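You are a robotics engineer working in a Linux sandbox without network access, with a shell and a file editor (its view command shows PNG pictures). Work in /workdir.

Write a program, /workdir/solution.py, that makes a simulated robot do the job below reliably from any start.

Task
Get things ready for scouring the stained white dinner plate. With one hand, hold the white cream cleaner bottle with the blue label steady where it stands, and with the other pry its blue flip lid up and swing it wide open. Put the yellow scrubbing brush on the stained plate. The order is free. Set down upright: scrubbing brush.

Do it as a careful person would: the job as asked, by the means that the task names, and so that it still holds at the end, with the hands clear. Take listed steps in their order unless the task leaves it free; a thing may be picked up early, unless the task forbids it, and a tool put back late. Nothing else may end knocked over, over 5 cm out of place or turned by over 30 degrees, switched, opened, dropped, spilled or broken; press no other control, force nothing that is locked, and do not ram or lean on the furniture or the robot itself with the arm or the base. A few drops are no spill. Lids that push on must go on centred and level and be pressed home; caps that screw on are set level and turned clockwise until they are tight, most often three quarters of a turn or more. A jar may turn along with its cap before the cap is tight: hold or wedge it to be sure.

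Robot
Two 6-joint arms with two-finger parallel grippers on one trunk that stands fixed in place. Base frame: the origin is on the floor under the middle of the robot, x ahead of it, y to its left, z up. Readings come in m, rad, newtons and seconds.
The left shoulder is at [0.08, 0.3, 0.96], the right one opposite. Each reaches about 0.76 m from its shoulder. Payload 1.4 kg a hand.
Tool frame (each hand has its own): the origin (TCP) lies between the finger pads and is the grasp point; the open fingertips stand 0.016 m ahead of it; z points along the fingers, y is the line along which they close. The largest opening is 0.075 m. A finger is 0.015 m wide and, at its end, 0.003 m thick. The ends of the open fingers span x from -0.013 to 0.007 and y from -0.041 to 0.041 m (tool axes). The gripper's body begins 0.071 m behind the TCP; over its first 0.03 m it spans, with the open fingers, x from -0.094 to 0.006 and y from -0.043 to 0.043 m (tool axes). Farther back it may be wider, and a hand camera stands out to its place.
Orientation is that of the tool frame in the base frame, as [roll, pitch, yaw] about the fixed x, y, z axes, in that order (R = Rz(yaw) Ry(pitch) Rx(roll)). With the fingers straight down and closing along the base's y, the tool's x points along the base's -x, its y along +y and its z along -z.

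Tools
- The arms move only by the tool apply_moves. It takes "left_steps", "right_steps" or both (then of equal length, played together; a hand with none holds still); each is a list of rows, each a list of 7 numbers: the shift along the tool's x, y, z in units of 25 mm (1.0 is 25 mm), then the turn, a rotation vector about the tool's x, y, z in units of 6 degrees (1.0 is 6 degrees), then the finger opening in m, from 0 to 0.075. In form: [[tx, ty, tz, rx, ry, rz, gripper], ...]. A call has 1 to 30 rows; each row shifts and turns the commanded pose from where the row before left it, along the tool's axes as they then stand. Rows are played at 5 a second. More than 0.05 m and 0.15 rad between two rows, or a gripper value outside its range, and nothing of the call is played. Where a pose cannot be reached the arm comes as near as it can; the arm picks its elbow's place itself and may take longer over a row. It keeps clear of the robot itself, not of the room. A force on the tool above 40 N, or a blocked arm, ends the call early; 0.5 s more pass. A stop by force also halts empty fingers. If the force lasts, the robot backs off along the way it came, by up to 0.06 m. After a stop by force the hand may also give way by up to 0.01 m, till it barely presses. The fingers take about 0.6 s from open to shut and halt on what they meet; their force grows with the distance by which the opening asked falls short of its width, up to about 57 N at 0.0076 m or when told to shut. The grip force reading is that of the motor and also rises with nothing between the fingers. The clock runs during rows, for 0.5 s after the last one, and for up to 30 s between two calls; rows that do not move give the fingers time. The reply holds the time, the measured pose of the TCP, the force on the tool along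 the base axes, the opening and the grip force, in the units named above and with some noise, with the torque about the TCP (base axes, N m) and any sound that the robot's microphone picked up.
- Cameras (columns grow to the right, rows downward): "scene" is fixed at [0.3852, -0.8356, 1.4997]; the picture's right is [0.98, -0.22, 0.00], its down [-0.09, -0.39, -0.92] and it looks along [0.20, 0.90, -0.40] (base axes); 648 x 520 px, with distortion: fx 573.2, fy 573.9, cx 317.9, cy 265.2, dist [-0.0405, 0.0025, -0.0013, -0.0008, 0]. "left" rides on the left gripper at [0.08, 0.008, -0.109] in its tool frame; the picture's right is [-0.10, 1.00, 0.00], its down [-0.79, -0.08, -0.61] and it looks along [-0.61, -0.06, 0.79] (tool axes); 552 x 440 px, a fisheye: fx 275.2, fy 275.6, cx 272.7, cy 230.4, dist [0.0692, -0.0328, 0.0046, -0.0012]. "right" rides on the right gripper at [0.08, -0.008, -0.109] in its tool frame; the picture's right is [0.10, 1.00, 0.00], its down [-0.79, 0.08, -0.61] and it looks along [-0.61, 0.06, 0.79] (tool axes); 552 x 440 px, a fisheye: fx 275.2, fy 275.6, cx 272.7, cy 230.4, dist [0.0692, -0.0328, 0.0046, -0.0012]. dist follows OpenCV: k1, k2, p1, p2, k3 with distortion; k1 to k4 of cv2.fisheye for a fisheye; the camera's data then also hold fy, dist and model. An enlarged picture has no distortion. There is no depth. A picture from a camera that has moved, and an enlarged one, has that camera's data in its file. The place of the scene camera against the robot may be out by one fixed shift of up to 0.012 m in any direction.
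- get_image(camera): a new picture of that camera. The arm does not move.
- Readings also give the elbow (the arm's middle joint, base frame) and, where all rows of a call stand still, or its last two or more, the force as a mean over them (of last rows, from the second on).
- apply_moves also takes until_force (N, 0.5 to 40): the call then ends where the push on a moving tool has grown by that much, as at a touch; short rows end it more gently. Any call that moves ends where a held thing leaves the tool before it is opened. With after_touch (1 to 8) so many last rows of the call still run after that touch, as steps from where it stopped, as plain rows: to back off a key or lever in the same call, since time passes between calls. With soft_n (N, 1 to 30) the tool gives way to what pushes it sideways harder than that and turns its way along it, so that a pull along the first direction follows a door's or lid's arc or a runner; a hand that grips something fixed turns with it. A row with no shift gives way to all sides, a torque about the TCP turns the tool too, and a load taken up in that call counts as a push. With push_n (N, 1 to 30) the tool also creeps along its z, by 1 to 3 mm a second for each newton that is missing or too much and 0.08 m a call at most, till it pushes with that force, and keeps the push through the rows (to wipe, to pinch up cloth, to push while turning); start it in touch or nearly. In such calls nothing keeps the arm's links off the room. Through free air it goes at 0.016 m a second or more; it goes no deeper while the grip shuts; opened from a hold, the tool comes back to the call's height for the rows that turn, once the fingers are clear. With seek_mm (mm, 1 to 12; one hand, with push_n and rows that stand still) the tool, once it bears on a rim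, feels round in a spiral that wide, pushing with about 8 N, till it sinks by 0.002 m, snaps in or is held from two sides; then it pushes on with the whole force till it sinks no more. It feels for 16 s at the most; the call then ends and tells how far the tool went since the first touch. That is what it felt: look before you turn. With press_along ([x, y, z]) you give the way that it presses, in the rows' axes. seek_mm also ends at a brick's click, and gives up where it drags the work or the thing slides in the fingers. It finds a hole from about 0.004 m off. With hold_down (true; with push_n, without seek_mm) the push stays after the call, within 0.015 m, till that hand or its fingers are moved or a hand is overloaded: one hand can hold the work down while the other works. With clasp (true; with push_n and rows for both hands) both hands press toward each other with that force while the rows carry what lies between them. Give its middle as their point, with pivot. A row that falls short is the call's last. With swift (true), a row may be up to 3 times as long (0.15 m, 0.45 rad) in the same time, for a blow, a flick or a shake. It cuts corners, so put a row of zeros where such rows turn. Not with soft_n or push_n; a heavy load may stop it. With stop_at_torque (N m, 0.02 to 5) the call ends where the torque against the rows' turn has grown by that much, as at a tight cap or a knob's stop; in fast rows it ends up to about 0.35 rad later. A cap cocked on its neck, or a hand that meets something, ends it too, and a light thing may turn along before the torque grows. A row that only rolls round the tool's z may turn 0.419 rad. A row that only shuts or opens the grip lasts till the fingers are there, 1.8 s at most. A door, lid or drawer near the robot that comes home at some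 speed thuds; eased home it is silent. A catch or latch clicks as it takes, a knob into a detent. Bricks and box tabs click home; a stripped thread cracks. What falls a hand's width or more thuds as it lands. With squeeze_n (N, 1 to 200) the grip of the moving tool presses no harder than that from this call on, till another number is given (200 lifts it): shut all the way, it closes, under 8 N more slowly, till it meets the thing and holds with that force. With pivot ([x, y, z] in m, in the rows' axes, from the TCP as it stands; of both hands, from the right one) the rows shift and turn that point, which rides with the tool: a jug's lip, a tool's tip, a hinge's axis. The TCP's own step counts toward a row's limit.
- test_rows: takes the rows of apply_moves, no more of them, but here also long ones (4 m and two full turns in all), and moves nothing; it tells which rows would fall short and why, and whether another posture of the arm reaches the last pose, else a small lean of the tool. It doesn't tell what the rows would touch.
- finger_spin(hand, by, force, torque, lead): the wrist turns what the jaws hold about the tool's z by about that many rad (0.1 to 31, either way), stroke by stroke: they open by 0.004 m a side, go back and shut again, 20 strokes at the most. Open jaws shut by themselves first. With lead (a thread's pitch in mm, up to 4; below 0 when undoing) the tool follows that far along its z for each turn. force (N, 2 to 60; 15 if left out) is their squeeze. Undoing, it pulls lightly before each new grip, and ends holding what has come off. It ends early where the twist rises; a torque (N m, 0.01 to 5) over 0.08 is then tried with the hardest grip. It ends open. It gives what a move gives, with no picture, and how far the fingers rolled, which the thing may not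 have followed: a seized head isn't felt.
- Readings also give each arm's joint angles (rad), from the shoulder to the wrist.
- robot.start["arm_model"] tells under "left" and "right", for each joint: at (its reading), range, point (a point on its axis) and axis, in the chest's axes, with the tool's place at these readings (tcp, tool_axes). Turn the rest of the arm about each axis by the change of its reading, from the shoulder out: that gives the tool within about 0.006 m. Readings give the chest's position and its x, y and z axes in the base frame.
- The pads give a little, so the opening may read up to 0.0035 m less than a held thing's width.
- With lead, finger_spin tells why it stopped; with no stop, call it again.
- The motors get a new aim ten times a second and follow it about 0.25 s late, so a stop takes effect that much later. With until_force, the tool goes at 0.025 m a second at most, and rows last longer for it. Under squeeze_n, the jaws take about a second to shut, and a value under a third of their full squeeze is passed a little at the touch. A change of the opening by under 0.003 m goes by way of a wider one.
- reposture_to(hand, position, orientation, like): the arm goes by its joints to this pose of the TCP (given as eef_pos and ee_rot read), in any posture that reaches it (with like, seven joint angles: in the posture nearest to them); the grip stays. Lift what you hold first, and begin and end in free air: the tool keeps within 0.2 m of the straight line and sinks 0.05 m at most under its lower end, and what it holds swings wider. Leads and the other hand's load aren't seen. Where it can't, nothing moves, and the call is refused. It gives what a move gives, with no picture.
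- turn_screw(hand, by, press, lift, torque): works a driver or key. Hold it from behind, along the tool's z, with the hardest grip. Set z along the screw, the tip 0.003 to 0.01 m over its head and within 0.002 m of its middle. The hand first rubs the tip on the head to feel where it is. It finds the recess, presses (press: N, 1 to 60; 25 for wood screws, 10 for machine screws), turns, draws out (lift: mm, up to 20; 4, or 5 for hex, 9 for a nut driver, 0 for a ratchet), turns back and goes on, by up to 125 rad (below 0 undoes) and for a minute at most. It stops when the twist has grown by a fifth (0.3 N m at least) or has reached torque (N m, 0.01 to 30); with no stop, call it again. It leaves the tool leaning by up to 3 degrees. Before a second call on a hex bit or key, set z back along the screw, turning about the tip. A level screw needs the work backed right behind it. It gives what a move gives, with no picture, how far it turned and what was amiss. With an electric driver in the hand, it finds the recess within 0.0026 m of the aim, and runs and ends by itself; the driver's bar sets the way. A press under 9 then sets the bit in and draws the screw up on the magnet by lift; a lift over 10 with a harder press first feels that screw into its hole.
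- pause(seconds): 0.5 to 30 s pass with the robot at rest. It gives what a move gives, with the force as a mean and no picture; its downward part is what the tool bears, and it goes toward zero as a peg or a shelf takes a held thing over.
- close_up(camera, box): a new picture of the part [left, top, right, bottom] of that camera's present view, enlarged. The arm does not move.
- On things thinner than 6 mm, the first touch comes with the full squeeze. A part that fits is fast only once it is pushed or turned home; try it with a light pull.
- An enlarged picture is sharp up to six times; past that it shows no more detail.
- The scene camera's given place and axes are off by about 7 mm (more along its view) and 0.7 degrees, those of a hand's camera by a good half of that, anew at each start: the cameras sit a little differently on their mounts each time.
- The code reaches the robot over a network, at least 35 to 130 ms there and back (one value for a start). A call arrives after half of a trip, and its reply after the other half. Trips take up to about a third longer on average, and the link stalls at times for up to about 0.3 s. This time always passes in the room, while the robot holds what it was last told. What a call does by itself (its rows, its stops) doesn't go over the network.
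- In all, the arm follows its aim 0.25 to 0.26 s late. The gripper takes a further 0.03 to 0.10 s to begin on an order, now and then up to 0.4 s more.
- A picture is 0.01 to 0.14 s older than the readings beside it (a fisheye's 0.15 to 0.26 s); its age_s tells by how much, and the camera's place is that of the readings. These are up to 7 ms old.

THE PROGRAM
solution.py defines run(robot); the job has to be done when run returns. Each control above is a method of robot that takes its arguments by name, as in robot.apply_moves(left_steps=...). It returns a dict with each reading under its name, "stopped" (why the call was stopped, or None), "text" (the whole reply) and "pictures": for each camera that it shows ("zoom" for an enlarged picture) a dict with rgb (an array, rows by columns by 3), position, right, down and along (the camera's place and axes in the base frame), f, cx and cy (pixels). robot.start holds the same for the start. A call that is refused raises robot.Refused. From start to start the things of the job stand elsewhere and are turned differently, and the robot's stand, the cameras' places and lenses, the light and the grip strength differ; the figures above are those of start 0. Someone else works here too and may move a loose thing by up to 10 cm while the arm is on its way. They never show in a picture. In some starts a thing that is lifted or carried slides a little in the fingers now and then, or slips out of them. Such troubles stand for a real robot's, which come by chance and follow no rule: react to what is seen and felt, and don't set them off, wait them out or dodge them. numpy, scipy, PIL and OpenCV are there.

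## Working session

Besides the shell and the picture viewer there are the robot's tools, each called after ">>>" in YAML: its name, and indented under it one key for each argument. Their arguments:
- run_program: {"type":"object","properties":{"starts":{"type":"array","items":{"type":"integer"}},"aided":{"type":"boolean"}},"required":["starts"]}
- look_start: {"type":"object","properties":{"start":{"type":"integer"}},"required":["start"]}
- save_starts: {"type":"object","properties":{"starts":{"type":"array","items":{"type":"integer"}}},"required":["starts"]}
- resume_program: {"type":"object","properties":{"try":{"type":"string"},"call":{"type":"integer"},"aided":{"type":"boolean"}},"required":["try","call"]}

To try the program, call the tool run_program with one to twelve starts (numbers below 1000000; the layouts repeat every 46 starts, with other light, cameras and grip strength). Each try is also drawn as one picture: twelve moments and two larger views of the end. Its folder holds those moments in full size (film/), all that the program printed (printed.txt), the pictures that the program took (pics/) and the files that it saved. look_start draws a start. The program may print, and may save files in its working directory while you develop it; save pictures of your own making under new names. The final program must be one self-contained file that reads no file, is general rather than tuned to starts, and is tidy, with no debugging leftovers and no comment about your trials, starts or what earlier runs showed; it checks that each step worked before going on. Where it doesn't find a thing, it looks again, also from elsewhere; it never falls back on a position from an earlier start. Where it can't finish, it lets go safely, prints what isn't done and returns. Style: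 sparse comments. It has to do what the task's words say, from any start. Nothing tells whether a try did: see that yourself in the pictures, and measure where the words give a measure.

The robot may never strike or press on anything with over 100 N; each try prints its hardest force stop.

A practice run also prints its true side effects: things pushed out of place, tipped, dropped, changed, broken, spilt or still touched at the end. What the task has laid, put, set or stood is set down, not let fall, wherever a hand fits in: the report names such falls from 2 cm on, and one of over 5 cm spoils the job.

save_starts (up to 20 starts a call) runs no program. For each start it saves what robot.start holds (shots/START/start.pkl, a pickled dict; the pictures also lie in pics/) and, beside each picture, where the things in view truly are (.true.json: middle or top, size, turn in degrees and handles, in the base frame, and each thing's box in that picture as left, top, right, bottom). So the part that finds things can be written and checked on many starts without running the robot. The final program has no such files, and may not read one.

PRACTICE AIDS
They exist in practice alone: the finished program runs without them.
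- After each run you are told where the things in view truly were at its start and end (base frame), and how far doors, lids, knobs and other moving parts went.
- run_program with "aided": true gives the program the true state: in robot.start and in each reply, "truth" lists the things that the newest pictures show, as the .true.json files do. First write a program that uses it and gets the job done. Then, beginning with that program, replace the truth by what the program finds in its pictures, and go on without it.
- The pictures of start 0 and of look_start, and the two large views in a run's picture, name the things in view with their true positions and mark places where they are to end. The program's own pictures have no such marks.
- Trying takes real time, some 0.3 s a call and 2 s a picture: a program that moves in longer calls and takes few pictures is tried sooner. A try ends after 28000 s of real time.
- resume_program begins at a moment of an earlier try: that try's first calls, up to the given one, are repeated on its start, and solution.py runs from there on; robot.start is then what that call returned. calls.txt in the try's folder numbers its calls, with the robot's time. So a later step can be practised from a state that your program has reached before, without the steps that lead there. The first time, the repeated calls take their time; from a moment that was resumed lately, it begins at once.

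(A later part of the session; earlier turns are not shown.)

```bash
cd /workdir; cat src/3_robot.py
```

```text
# ---------------------------------------------------------------- the robot

class Trouble(Exception):
    """A step did not work."""


class Camera:
    def __init__(self, robot, name):
        self.robot, self.name, self.lens, self.error = robot, name, None, np.zeros(3)

    def view(self, pose, points=None, margin=0.0):
        """The whole picture, or an enlarged one round the points. The pose is that of what carries the camera."""
        error = pose[:3, :3] @ self.error
        if points is None or self.lens is None:
            view = View(self.robot.get_image(camera=self.name)["pictures"][self.name], error)
            self.lens = view.moved(inv(pose))
            if points is None:
                return view
        box = self.lens.moved(pose).box(points, margin)
        return View(self.robot.close_up(camera=self.name, box=box)["pictures"]["zoom"], error)


class Arm:
    def __init__(self, robot, side):
        self.robot, self.side, self.name = robot, side, "left" if side > 0 else "right"
        self.camera = Camera(robot, self.name)
        self.rest = shift([0.27, 0.3 * side, 1.15]) @ tool(-25 * side, 48)
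        self.aside = shift([0.22, 0.52 * side, 1.28]) @ tool(60 * side, -15)
        self.read(robot.start)
        self.aim, self.bias = self.pose, np.eye(4)  # the commanded pose is bias @ aim
        self.jaw, self.wide, self.exit = OPEN, OPEN, None

    def read(self, reply):
        self.pose = shift(reply[self.name + "_eef_pos"])
        self.pose[:3, :3] = Rotation.from_euler("xyz", reply[self.name + "_ee_rot"]).as_matrix()
        self.opening = reply[self.name + "_opening"]

    def view(self, points=None, margin=0.0):
        return self.camera.view(self.pose, points, margin)

    def solid(self):
        return limbs(self.side, posture(self.side, self.pose)[0], self.opening)

    def play(self, rows, **options):
        for k in range(0, len(rows), 30):
            reply = self.robot.apply_moves(**{self.name + "_steps": rows[k:k + 30]}, **options)
            self.read(reply)
            if reply["stopped"] or any("out of reach" in key for key in reply):
                self.aim, self.bias = self.pose, np.eye(4)
                if reply["stopped"]:
                    raise Trouble(f"the {self.name} hand was stopped: {reply['stopped']}")
                return

    def move(self, *poses, step=0.012, turn=4.0):
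        rows = []
        for goal in (reachable(self.side, T) for T in poses):
            offset, rotation = difference(self.aim, goal)
            n = int(max(norm(offset) / step, norm(rotation) / turn)) + 1
            shifts = offset / n @ spin(rotation, np.arange(n) / n)[:, :3, :3]
            rows += [[*(row / 0.025), *(rotation / n / 6), self.jaw] for row in shifts]
            self.aim = goal
        self.play(np.array(rows).tolist())

    def jaws(self, opening, squeeze=200):
        self.jaw, self.wide = opening, opening or self.wide
        self.play([[0, 0, 0, 0, 0, 0, opening]] * 3, squeeze_n=squeeze)

    def settle(self, goal):
        """Goes there, shakes off the joints' friction and makes up for the rest; gives how far off it stays."""
        for _ in range(3):
            goal = reachable(self.side, goal)
            q = posture(self.side, goal)[0]
            sway = np.outer([1, -0.9, 0.75, -0.6, 0.45, -0.3, 0.15, 0, 0], [0.8, 0.8, -1.1, 1.4, -1.8, 2.2])
            self.move(goal)
            self.move(*links(self.side, q + sway)[2], step=0.04, turn=8)
            command = self.bias @ self.aim
            stretch = (command - self.pose)[:3, 3]
            self.aim = shift(max(norm(stretch) - 0.022, 0) * unit(stretch)) @ self.pose
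            self.bias = command @ inv(self.aim)
            offset, rotation = difference(self.pose, goal)
            if norm(offset) < 0.002 and norm(rotation) < 1.5:
                break
        return norm(offset)

    def route(self, goal, obstacles):
        return route(self.side, self.aim, reachable(self.side, goal), self.opening, obstacles)

    def travel(self, *poses):
        """Moves fast and comes to rest, since a picture is older than its readings."""
        self.move(*poses, poses[-1], poses[-1], step=0.035, turn=8)

    def carry(self, *poses):
        """Goes from pose to pose, making up for how far the arm sags."""
        for pose in poses:
            self.move(shift(0.9 * (self.aim - self.pose)[2, 3] * Z) @ pose, step=0.02)

    def slide(self, end):
        """Draws what the hand holds to a pose, making up for how far the arm trails, and then stops pulling."""
        for _ in range(4):
            self.move(shift((self.aim - self.pose)[:3, 3] * [0.9, 0.9, 0]) @ end, step=0.005, turn=2)
        self.move(shift((self.pose - end)[:3, 3] * [1, 1, 0]) @ end)

    def lower(self):
        """Goes down till what the hand holds bears on something."""
        for _ in range(14):
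            before = self.pose[2, 3]
            self.move(shift(-0.01 * Z) @ self.aim, step=0.005)
            if before - self.pose[2, 3] < 0.005 and self.pose[2, 3] - self.aim[2, 3] > 0.012:
                break
        self.move(shift((self.pose[2, 3] - self.aim[2, 3] - 0.003) * Z) @ self.aim)

    def prepare(self):
        """Rises clear of the counter and checks its camera against its own fingertips."""
        x, y, z = self.pose[:3, 3]
        self.travel(shift([min(x, 0.27), y, max(z, 0.93)]) @ tool(0, 80), shift([0.26, y, max(z, 1.05)]) @ tool(0, 65),
                    self.rest, shift([0.27, 0.38 * self.side, 1.25]) @ tool(15 * self.side, 10))
        for pose in (self.aside, self.aside @ spin(Y, -20), self.aside @ spin(X, 25 * self.side)):
            self.travel(pose)
            error = mount_error(self.view(apply(self.pose, FINGERTIPS), 0.028).moved(inv(self.pose)))
            if error is not None:
                self.camera.error = error
                break
        self.travel(self.rest)


class Job:
    def __init__(self, robot):
        self.arms = {side: Arm(robot, side) for side in (1, -1)}
        self.scene = Camera(robot, "scene")
        self.known, self.glimpses, self.holder, self.home, self.origin = {}, {}, None, None, None
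        self.set_down, self.lid_touched, self.failed_pries, self.alarms, self.short = False, False, 0, 0, 0.0

    def obstacles(self, side=None, but=None):
        things = [thing.solid(x) for thing, x in self.known.items() if thing is not but]
        return np.vstack(things + ([self.arms[-side].solid()] if side else []))

    # ------------------------------------------------------------ looking

    def lookouts(self):
        """The fixed camera, the hands' cameras, then all again with the arms elsewhere."""
        yield self.scene, np.eye(4)
        for arm in self.arms.values():
            yield arm.camera, arm.pose
        for arm in self.arms.values():
            arm.exit = 0.0, 0.0
            arm.travel(arm.aside)
            yield self.scene, np.eye(4)
            for heading in (0, -50):
                arm.travel(arm.rest, shift(arm.rest[:3, 3]) @ tool(heading * arm.side, 58))
                yield arm.camera, arm.pose
            self.withdraw(arm)

    def look(self, thing, camera, pose):
        """The quality and the parameters of the thing's best fit from one lookout."""
        fixed, best = camera is self.scene, (0.0, None)
        lean = 1 if fixed and thing is not BRUSH else 4
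        spread = [0.1, 0.1, 0.012 if fixed else 0.03, lean, lean, 10, 0.2]
        last = [self.known[thing]] if thing in self.known else []
        for x in last + candidates(camera.view(pose), thing):
            x = np.r_[x[:6], (last or [x])[0][6:]]
            view = camera.view(pose, thing.corners(x), 0.06)
            for y, doubt in thing.stances(x):
                quality, y = locate(view, thing, turned(y, thing.yaws), 0.04, spread)
                doubt += 0.01 * max(norm(y[3:5]) - 10, 0) + 5 * max(abs(y[2] - x[2]) - 2.5 * spread[2], 0)
                best = max(best, (quality * thing.whole(view, y) - doubt, y), key=lambda item: item[0])
                if best[0] > 0.8:
                    break
            if best[0] > thing.sure:
                break
        quality, x = best
        if quality > thing.likely and thing is PLATE and fixed:
            camera.error[2] += COUNTER - x[2]
        if quality > thing.likely and thing is BOTTLE and self.lid_touched:
            x[6] = locate_lid(camera.view(pose, x[:3] + 0.01 * Z, 0.07), x, [x[6], *LID_ANGLES])[1][6]
        return best

    def find(self, thing):
        quality, x = self.glimpses.pop(thing, (0.0, None))
        for n, lookout in enumerate(self.lookouts()):
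            quality, x = max((quality, x), self.look(thing, *lookout), key=lambda item: item[0])
            if quality > (thing.sure if n < 2 else thing.likely):
                break
        for arm in self.arms.values():
            self.withdraw(arm)
        if quality <= thing.likely:
            raise Trouble(f"the {thing.name} is not to be seen")
        if thing is BRUSH and (norm(x[3:5]) > 6 or self.off_centre(x) < 0.06):  # wholly or partly on the plate
            self.known[thing] = np.r_[x[:2], COUNTER + 0.008, x[3:]]
        else:
            self.known[thing] = np.r_[standing(thing, x, x[5])[:6], x[6:]]

    def drift(self, thing):
        """How far the fixed camera sees a thing moved since it was found."""
        x = self.known[thing]
        arms = np.vstack([arm.solid() for arm in self.arms.values()])
        view = self.scene.view(np.eye(4), thing.corners(x), 0.11).hide(arms, x[:3])
        guesses = turned(x, x[5] + np.array([0, -20, 20]))
        quality, now = locate(view, thing, guesses, 0.11, [0.1, 0.1, 0.004, 1, 1, 10, 0.2])
        moved = (now - x)[:3] * [1, 1, 0]
        return moved * (quality > 0.72 and norm(moved) > 0.025)

    def expect(self, thing):
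        """Breaks off if the thing has been moved; after a few such alarms, the hand's own sight decides."""
        if self.alarms < 3 and self.drift(thing).any():
            self.alarms += 1
            if thing is BOTTLE:
                self.home = None
            raise Trouble(f"the {thing.name} has been moved")

    def hand_view(self, arm, x, points, margin):
        view = arm.view(points, margin)
        return view if self.holder is None else view.hide(carried(frame(x), self.holder) + [0, 0, 0, 0.004], x[:3])

    def sight(self, arm, thing, x, radius):
        """The thing's parameters as this hand sees them."""
        view = self.hand_view(arm, x, thing.corners(x), radius + 0.01)
        spread = [radius / 2] * 3 + ([4, 4, 5, 0.2] if radius > 0.03 else [1.5, 1.5, 2, 0.2])
        guesses = [x] + [np.r_[x[:3] + d, x[3:]] for d in product((-radius / 4, radius / 4), repeat=3)]
        quality, seen = locate(view, thing, guesses, radius, spread)
        if quality < thing.least:
            raise Trouble(f"the {arm.name} hand does not see the {thing.name} where it was")
        return seen

    def sight_lid(self, arm, x, angles):
        view = self.hand_view(arm, x, CAP.corners(x), 0.022)
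        quality, seen = locate_lid(view, x, angles)
        if quality < 0.7 and self.lid_touched:
            quality, seen = locate_lid(view, x, [*angles, *LID_ANGLES])
        if quality < 0.4:
            raise Trouble(f"the {arm.name} hand does not see the lid")
        self.known[BOTTLE][6] = seen[6]
        return seen

    # ------------------------------------------------------------ coming and going

    def approach(self, arm, thing, grip, loose=True):
        """Brings the open fingers to a grip, by sight; gives the thing's parameters as this hand sees them."""
        x, arm.exit = self.known[thing], (0.0, 0.0)
        path = arm.route(backed(thing.pose(x) @ grip, STANDOFF, 0.02), self.obstacles(arm.side))
        for leg in (path[:13], path[13:]):
            arm.travel(*leg)
            if loose:
                self.expect(thing)
        x = self.sight(arm, thing, x, 0.05)
        for distance in (0.07, 0.035, 0):
            arm.exit = STANDOFF - distance, 0.02
            if arm.settle(backed(thing.pose(x) @ grip, distance)) > 0.014:
                raise Trouble(f"something is in the {arm.name} hand's way")
            if distance:
                x = self.sight(arm, thing, x, 0.015)
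        return x

    def withdraw(self, arm):
        if arm.exit is not None:
            distance, rise = arm.exit
            arm.jaws(arm.wide)
            arm.move(backed(arm.aim, distance / 2), backed(arm.aim, distance, rise))
            arm.exit = 0.0, 0.0
            arm.travel(*arm.route(arm.rest, self.obstacles(arm.side)))
            arm.exit = None

    # ------------------------------------------------------------ the brush

    def off_centre(self, brush):
        return norm(brush[:2] - self.known[PLATE][:2])

    def brush_placed(self):
        brush = self.known[BRUSH]
        return self.off_centre(brush) < 0.06 and BRUSH.pose(brush)[2, 2] > np.cos(np.radians(15))

    def brush_short(self):
        return self.brush_placed() and self.off_centre(self.known[BRUSH]) > 0.015

    def grasp_brush(self, arm, plan, squeeze=200):
        arm.jaws(plan.opening)
        try:
            seen = self.approach(arm, BRUSH, plan.grip)
        except Trouble:
            quality, x = self.look(BRUSH, arm.camera, arm.pose)
            self.glimpses[BRUSH] = min(quality, BRUSH.sure), x
            raise
        if BRUSH.upright(self.known[BRUSH]):
            arm.exit = 0.02, 0.07
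        arm.jaws(0, squeeze)
        if not 0.013 < arm.opening < plan.opening - 0.012:
            raise Trouble("the fingers missed the brush")
        return seen

    def place_brush(self):
        """One carry of the brush: onto the plate, or a step toward that."""
        brush, self.set_down = self.known[BRUSH], False
        if self.origin is None:
            self.origin = brush
        obstacles = {side: self.obstacles(side, BRUSH) for side in self.arms}
        if BRUSH.upright(brush):
            plan = plan_placing(brush, self.known[PLATE], self.origin, obstacles)
        else:
            plan = plan_righting(brush, self.origin, obstacles)
        if plan.cost > 40:
            raise Trouble("the brush or the plate is out of reach")
        arm = self.arms[plan.side]
        seen = self.grasp_brush(arm, plan)
        try:
            self.carry_brush(arm, plan.grip, plan.spot, seen[2] - brush[2])
        finally:
            if arm.opening > 0.012:
                arm.lower()
            held = arm.pose @ inv(plan.grip)
            self.known[BRUSH] = standing(BRUSH, apply(held, BRUSH.middle)[0], azimuth(held[:3, 0]))
        self.set_down = True

    def carry_brush(self, arm, grip, spot, height_error):
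        """Brings the held brush over the spot and corrects by what the fixed camera sees."""
        start, drop = shift(LIFT * Z) @ arm.aim, BRUSH.pose(spot) @ grip
        end = BRUSH.pose(spot) @ inv(BRUSH.pose(self.known[BRUSH])) @ start
        end[:3, 3] = drop[:3, 3] + (height_error + COUNTER + LIFT - spot[2]) * Z
        arm.carry(start, *(between(start, end, share) for share in np.linspace(0, 1, 8)))
        arm.settle(end)
        drift = self.drift(PLATE) if spot[2] > COUNTER else np.zeros(3)
        x = np.r_[spot[:3] + (arm.pose - drop)[:3, 3], spot[3:]]
        view = self.scene.view(np.eye(4), BRUSH.corners(x), 0.06)
        quality, found = locate(view, BRUSH, [x], 0.05, [0.02, 0.02, 0.02, 5, 5, 6, 0.2])
        miss = spot[:3] + drift - (found if quality > 0.5 else x)[:3]
        arm.settle(shift(miss * [1, 1, 0]) @ arm.aim)

    def centre_brush(self):
        """Slides the brush off the rim into the middle of a plate that was too far to carry it to."""
        brush = self.known[BRUSH]
        plan = plan_centring(brush, self.known[PLATE], {side: self.obstacles(side, BRUSH) for side in self.arms})
        if plan.cost > 25:
            raise Trouble("the plate's middle is out of reach")
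        arm = self.arms[plan.side]
        self.grasp_brush(arm, plan, 16)
        end = BRUSH.pose(plan.spot) @ inv(BRUSH.pose(brush)) @ arm.pose
        end[2, 3] = arm.pose[2, 3]
        arm.slide(end)
        arm.lower()
        self.known[BRUSH] = plan.spot

    # ------------------------------------------------------------ the bottle

    def lid_open(self):
        return self.known[BOTTLE][6] > 120

    def check_reach(self, arm, pose):
        if shortfall(arm.side, pose) > 0.01:
            self.short = shortfall(arm.side, pose)
            raise Trouble(f"the bottle is too far for the {arm.name} hand")

    def grasp_bottle(self, arm, grip):
        arm.jaws(OPEN)
        seen = self.sight(arm, BOTTLE, self.approach(arm, BOTTLE, grip), 0.01)
        self.check_reach(arm, frame(seen) @ grip)
        arm.settle(frame(seen) @ grip)
        if self.home is None:
            self.home = self.known[BOTTLE].copy()
        arm.jaws(0, 40)
        if not 0.03 < arm.opening < 0.072:
            raise Trouble("the fingers missed the bottle")
        return seen

    def slide_bottle(self, goal):
        bottle, obstacles = self.known[BOTTLE], self.obstacles(but=BOTTLE)
        side = min(self.arms, key=lambda side: norm(bottle[:3] - trunk(side)))
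        cost = grip_costs(side, bottle, obstacles) + grip_costs(side, goal, obstacles)
        if cost.min() > 40:
            raise Trouble("the bottle is out of reach")
        arm = self.arms[side]
        seen = self.grasp_bottle(arm, GRIPS[cost.argmin()])
        arm.slide(frame(seen + goal - bottle) @ inv(frame(seen)) @ arm.pose)
        self.known[BOTTLE] = np.r_[goal[:6], bottle[6]]

    def open_lid(self):
        bottle, obstacles = self.known[BOTTLE], self.obstacles(but=BOTTLE)
        short, self.short = self.short, 0.0
        place, side, grip = nearest_hold(bottle, obstacles, short)
        if side is None:
            raise Trouble("the bottle is out of reach of one hand")
        if short or norm(place - bottle) > 0.025:  # less may be the fixed camera's error, so the hand tries first
            return self.slide_bottle(place)
        holder, opener = self.arms[side], self.arms[-side]
        seen = self.grasp_bottle(holder, grip)
        holder.move(shift(-0.015 * Z) @ holder.aim)
        self.holder = carried(inv(frame(seen)), holder.solid())
        try:
            self.swing_lid(opener)
        finally:
            self.holder = None
            self.withdraw(opener)
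            holder.move(shift(0.015 * Z) @ holder.aim)

    def swing_lid(self, arm):
        """Pinches the lid by its sides and turns it about its hinge, stroke by stroke, as far as the wrist allows."""
        def stroke(x):
            return plan_stroke(arm.side, x, self.obstacles(but=BOTTLE), carried(frame(x), self.holder))[1:]

        arm.jaws(0.06)
        x = self.approach(arm, BOTTLE, pinches(self.known[BOTTLE][6], *stroke(self.known[BOTTLE])[:2]), loose=False)
        x, idle, lead = self.sight_lid(arm, x, LID_ANGLES if self.lid_touched else [0]), 0, 0.003
        while x[6] < 143 and idle < 4:
            heading, tilt, turn = stroke(x)
            height = PRY_HEIGHTS[self.failed_pries % len(PRY_HEIGHTS)]
            for _ in range(4):
                pinch = frame(x) @ pinches(x[6], heading, tilt, height)
                offset, rotation = difference(arm.pose, pinch)
                if norm(offset) < (0.0015 if x[6] < 15 else 0.003) and norm(rotation) < 4:
                    break
                arm.settle(pinch)
                x = self.sight_lid(arm, x, [x[6]])
            before, self.lid_touched = x[6], True
            arm.jaws(0, 200 if before < 15 else 10)
            turn = min(turn, 152 - before) if arm.opening > 0.028 else 0
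            if turn:
                share = np.linspace(0, 1, 13)[1:]
                onward = (frame(x) @ CAP.swing(before + turn))[:3, 2]  # the lead takes up the arm's play
                arm.move(*(along(onward, lead * share) @ frame(x) @ CAP.swing(turn * share) @ inv(frame(x)) @ arm.aim))
            arm.jaws(0.06)
            x[6] = before + 0.95 * turn
            x = self.sight_lid(arm, x, before + np.linspace(0, turn + 8, 7) if turn else LID_ANGLES)
            lead = min(lead + 0.005 * (before >= 15 and x[6] < before + turn / 2), 0.013)
            if x[6] < before + 5:
                idle += 1
                self.check_reach(arm, pinch)
            self.failed_pries += x[6] < 6

    # ------------------------------------------------------------ the whole

    def survey(self):
        for thing in (PLATE, BOTTLE, BRUSH):
            self.find(thing)

    def bottle_home(self):
        moved = np.zeros(7) if self.home is None else self.known[BOTTLE] - self.home
        return norm(moved[:2]) < 0.028 and abs(wrap(moved[5])) < 18

    def attempt(self, step):
        """Runs a step and brings both hands back; tells whether it met no trouble."""
        fine = True
        for action in [step] + [lambda arm=arm: self.withdraw(arm) for arm in self.arms.values()] * 2:
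            try:
                action()
            except (Trouble, self.scene.robot.Refused, ValueError, cv2.error) as trouble:
                print(trouble)
                fine = False
        return fine

    def work(self):
        goals = ((lambda: self.brush_placed() and self.set_down, self.place_brush, 9),
                 (lambda: not self.brush_short(), self.centre_brush, 2),
                 (self.lid_open, self.open_lid, 7),
                 (self.bottle_home, lambda: self.slide_bottle(self.home), 2))
        tries = [0] * len(goals)
        while self.attempt(self.survey) or self.attempt(self.survey):
            due = [k for k, (done, _, limit) in enumerate(goals) if tries[k] < limit and not done()]
            if not due:
                return True
            tries[due[0]] += 1
            self.attempt(goals[due[0]][1])
        return False


def run(robot):
    job = Job(robot)
    for arm in job.arms.values():
        job.attempt(arm.prepare)
    if not job.work():
        print("Not done: the things could not all be found, so the job is unfinished or unchecked.")
        return
    if not job.brush_placed():
        print("Not done: the brush does not stand on the plate.")
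    if not job.lid_open():
        print("Not done: the bottle's lid is not wide open.")
    if not job.bottle_home():
        print("Not done: the bottle is not back in its place.")
```

```bash
cd /workdir; cat dev/hook.py; cat dev/far_hook.py; cat dev/finger_hook.py | head -50; ls runs | tail -30
```

```text
import pickle as _pk, time as _tm
_S=dict(truth={},n=0,calls=0,log=open('dbg.txt','w'))
def _say(*a): print(*a,file=_S['log'],flush=True)
def _tx(thing):
    T=_S['truth']
    if thing.name in('bottle','lid'):
        t=T.get('cream cleaner');l=T.get('cream cleaner flip lid',{})
        return None if t is None else np.array([*t['centre'][:2],t['centre'][2]+0.1025,t['tilt'],0,t['yaw'],l.get('now',0)])
    t=T.get('scrubbing brush' if thing.name=='brush' else 'dinner plate')
    return None if t is None else np.array([*t['centre'][:2],t['foot_top_z'][0],t['tilt'],0,t['yaw']])
def _f(x): return '-' if x is None else '[%.0f %.0f %.0f|%.1f %.1f %.1f'%(*x[:3]*1000,*x[3:6])+('|%.0f]'%x[6] if len(x)>6 else ']')
_locate=locate
def locate(view,thing,guesses,radius,spread):
    q,x=_locate(view,thing,guesses,radius,spread)
    if thing is not CAP: _log(view,thing,guesses,radius,spread,q,x)
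    return q,x
_ll=locate_lid
def locate_lid(view,x0,angles):
    q,x=_ll(view,x0,angles);_log(view,CAP,[x0],list(angles),None,q,x);return q,x
def _log(view,thing,guesses,radius,spread,q,x):
    _S['n']+=1
    im=view.rgb.astype(np.uint8).copy();im[...,1]=np.where(view.clear<.5,np.minimum(im[...,1],215)+40,im[...,1]);S=Silhouette(view,thing,x);i,j,sh,n=S.outline(thing.grain);P=thing.placed(x,S.vertices)
    for u in view.project(P[i]*(1-sh)+P[j]*sh): cv2.circle(im,(int(u[0]*16),int(u[1]*16)),20,(255,0,0),-1,cv2.LINE_AA,4)
    cv2.imwrite('fit%02d.jpg'%_S['n'],im[...,::-1])
    v=copy.copy(view);v.rgb=v.rgb.round().astype(np.uint8);v.clear=v.clear.astype(np.uint8)
    _pk.dump((v.__dict__,type(thing).__name__,guesses,radius,spread,q,x,_tx(thing)),open('fit%02d.pkl'%_S['n'],'wb'))
    _say('fit%02d c%d'%(_S['n'],_S['calls']),type(thing).__name__,'q%.2f'%q,_f(x),'true',_f(_tx(thing)),'S' if norm(view.pos-_S['scene'])<0.05 else 'H',radius if thing is not CAP else '')
class _Spy:
    def __init__(s,r): s._r=r;s.start=r.start;_S['scene']=np.array(r.start.get('pictures',{}).get('scene',{}).get('position',[0.385,-0.836,1.5]));s.Refused=r.Refused
    def __getattr__(s,k):
        def f(**a):
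            r=getattr(s._r,k)(**a);_S['calls']+=1
            for t in r.get('truth',[]): _S['truth'][t['name']]=t
            if r.get('stopped') or any('reach' in n for n in r) or 'sound' in r['text'].lower(): _say('c%d'%_S['calls'],k,r['stopped'],[l[:150] for l in r['text'].split('\n') if 'reach' in l or 'sound' in l.lower()])
            return r
        return f
def _wrap(cls,name,fn):
    old=getattr(cls,name)
    def new(s,*a,**k):
        c=_S['calls'];out=old(s,*a,**k);fn(s,c,a,out);return out
    setattr(cls,name,new)
def _err(s,T): o,r=difference(T,s.pose);return f'{(o*1000).round(1)} {r.round(1)}'
_wrap(Arm,'settle',lambda s,c,a,o:_say('  settle',s.name,(_S['calls']-c)//2,_err(s,a[0]),'stretch',((s.bias@s.aim-s.pose)[:3,3]*1000).round()))
_wrap(Arm,'jaws',lambda s,c,a,o:_say('  c%d jaws'%_S['calls'],s.name,a,s.opening,_err(s,s.aim)) if a[0]==0 or _VERBOSE else 0)
_wrap(Arm,'lower',lambda s,c,a,o:_say('  lower',_S['calls']-c,_err(s,s.aim),s.opening))
_wrap(Arm,'prepare',lambda s,c,a,o:_say('  mount',s.name,(s.camera.error*1000).round(1)))
def _carry(s,*poses):
    z=[]
    for p in poses: _oc(s,p);z.append(round((s.pose-p)[2,3]*1000))
    _say('  carry',z)
_oc=Arm.carry;Arm.carry=_carry
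_Q=[]
def _ql(s,c,a,o): _Q.append((len(a),posture(s.side,s.aim)[0],posture(s.side,s.pose)[0],s.jaw));_pk.dump(_Q,open('q.pkl','wb'))
_wrap(Arm,'move',_ql)
def _ht(G): return 'h%.0f t%.0f r%.0f'%(azimuth(G[:3,2]),np.degrees(np.arcsin(-G[2,2])),np.degrees(np.arcsin(G[2,1]*.99999)))
_pb,_pr,_ph=plan_placing,plan_righting,plan_hold
def _pl(n,p): _say('plan %s %.1f'%(n,p[0]),*((p[1],_ht(p[2]),'w%.0f'%(p[3]*1000),_f(p[4])) if p[1] else ()));return p
def plan_placing(*a): return _pl('brush',_pb(*a))
def plan_righting(*a): return _pl('right',_pr(*a))
def plan_hold(*a):
    p=_ph(*a);_say('plan hold %.1f'%p[0],*((p[1],_ht(p[2]),'z%.0f'%(p[2][2,3]*1000)) if p[1] else ()));return p
_print=print
def print(*a,**k):
    _print(*a,**k)
    if not k: _say('*',*a)
_run=run
def run(robot):
    _run(_Spy(robot))
_pc=plan_centring
def plan_centring(*a): return _pl('centre',_pc(*a))
_wrap(Arm,'slide',lambda s,c,a,o:_say('  slide',_err(s,a[0])))
def _gb(s,c,a,o):
    arm,grip=a;T=frame(o)@grip;_say('  hold',arm.name,'spare %.1f'%(1000*posture(arm.side,T)[1]),'seen-known',((o-s.known[BOTTLE])[:3]*1000).round(),'open',arm.opening,_err(arm,T))
_wrap(Job,'grasp_bottle',_gb)

def run(robot):
    job=Job(robot);arm=job.arms[-1];job.attempt(arm.prepare)
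    for k,(T,w) in enumerate(((shift([0.42,-0.4,1.25])@tool(-12,0),0.0),(shift([0.42,-0.4,1.25])@tool(-12,0)@spin(Z,-90),0.06))):
        arm.jaws(w);arm.travel(T);arm.settle(T)
        v=job.scene.view(np.eye(4),apply(arm.pose,[[-0.03,0,-0.05]]),0.11);im=np.clip(v.rgb**0.6*12,0,255).astype(np.uint8)[...,::-1].copy()
        for a in np.arange(-0.12,0.021,0.02):
            for b in np.arange(-0.1,0.061,0.02):
                u=v.project(apply(arm.pose,[[b,0,a] if k==0 else [0,b,a]]))[0];cv2.circle(im,(int(u[0]),int(u[1])),2,(0,0,255) if abs(a)+abs(b)>1e-6 else (0,255,0),-1)
        cv2.imwrite(f'finger{k}.png',im)
    arm.jaws(OPEN);arm.travel(arm.rest)
064_start809
064_start811
064_start815
064_start817
064_start823
064_start827
065_start835
065_start855
065_start861
065_start881
065_start901
065_start907
065_start927
065_start947
065_start953
065_start973
065_start993
065_start999
066_start1020
066_start1037
066_start1039
066_start1045
066_start1047
066_start1050
066_start1052
066_start1085
066_start1096
066_start861
066_start901
066_start907
```

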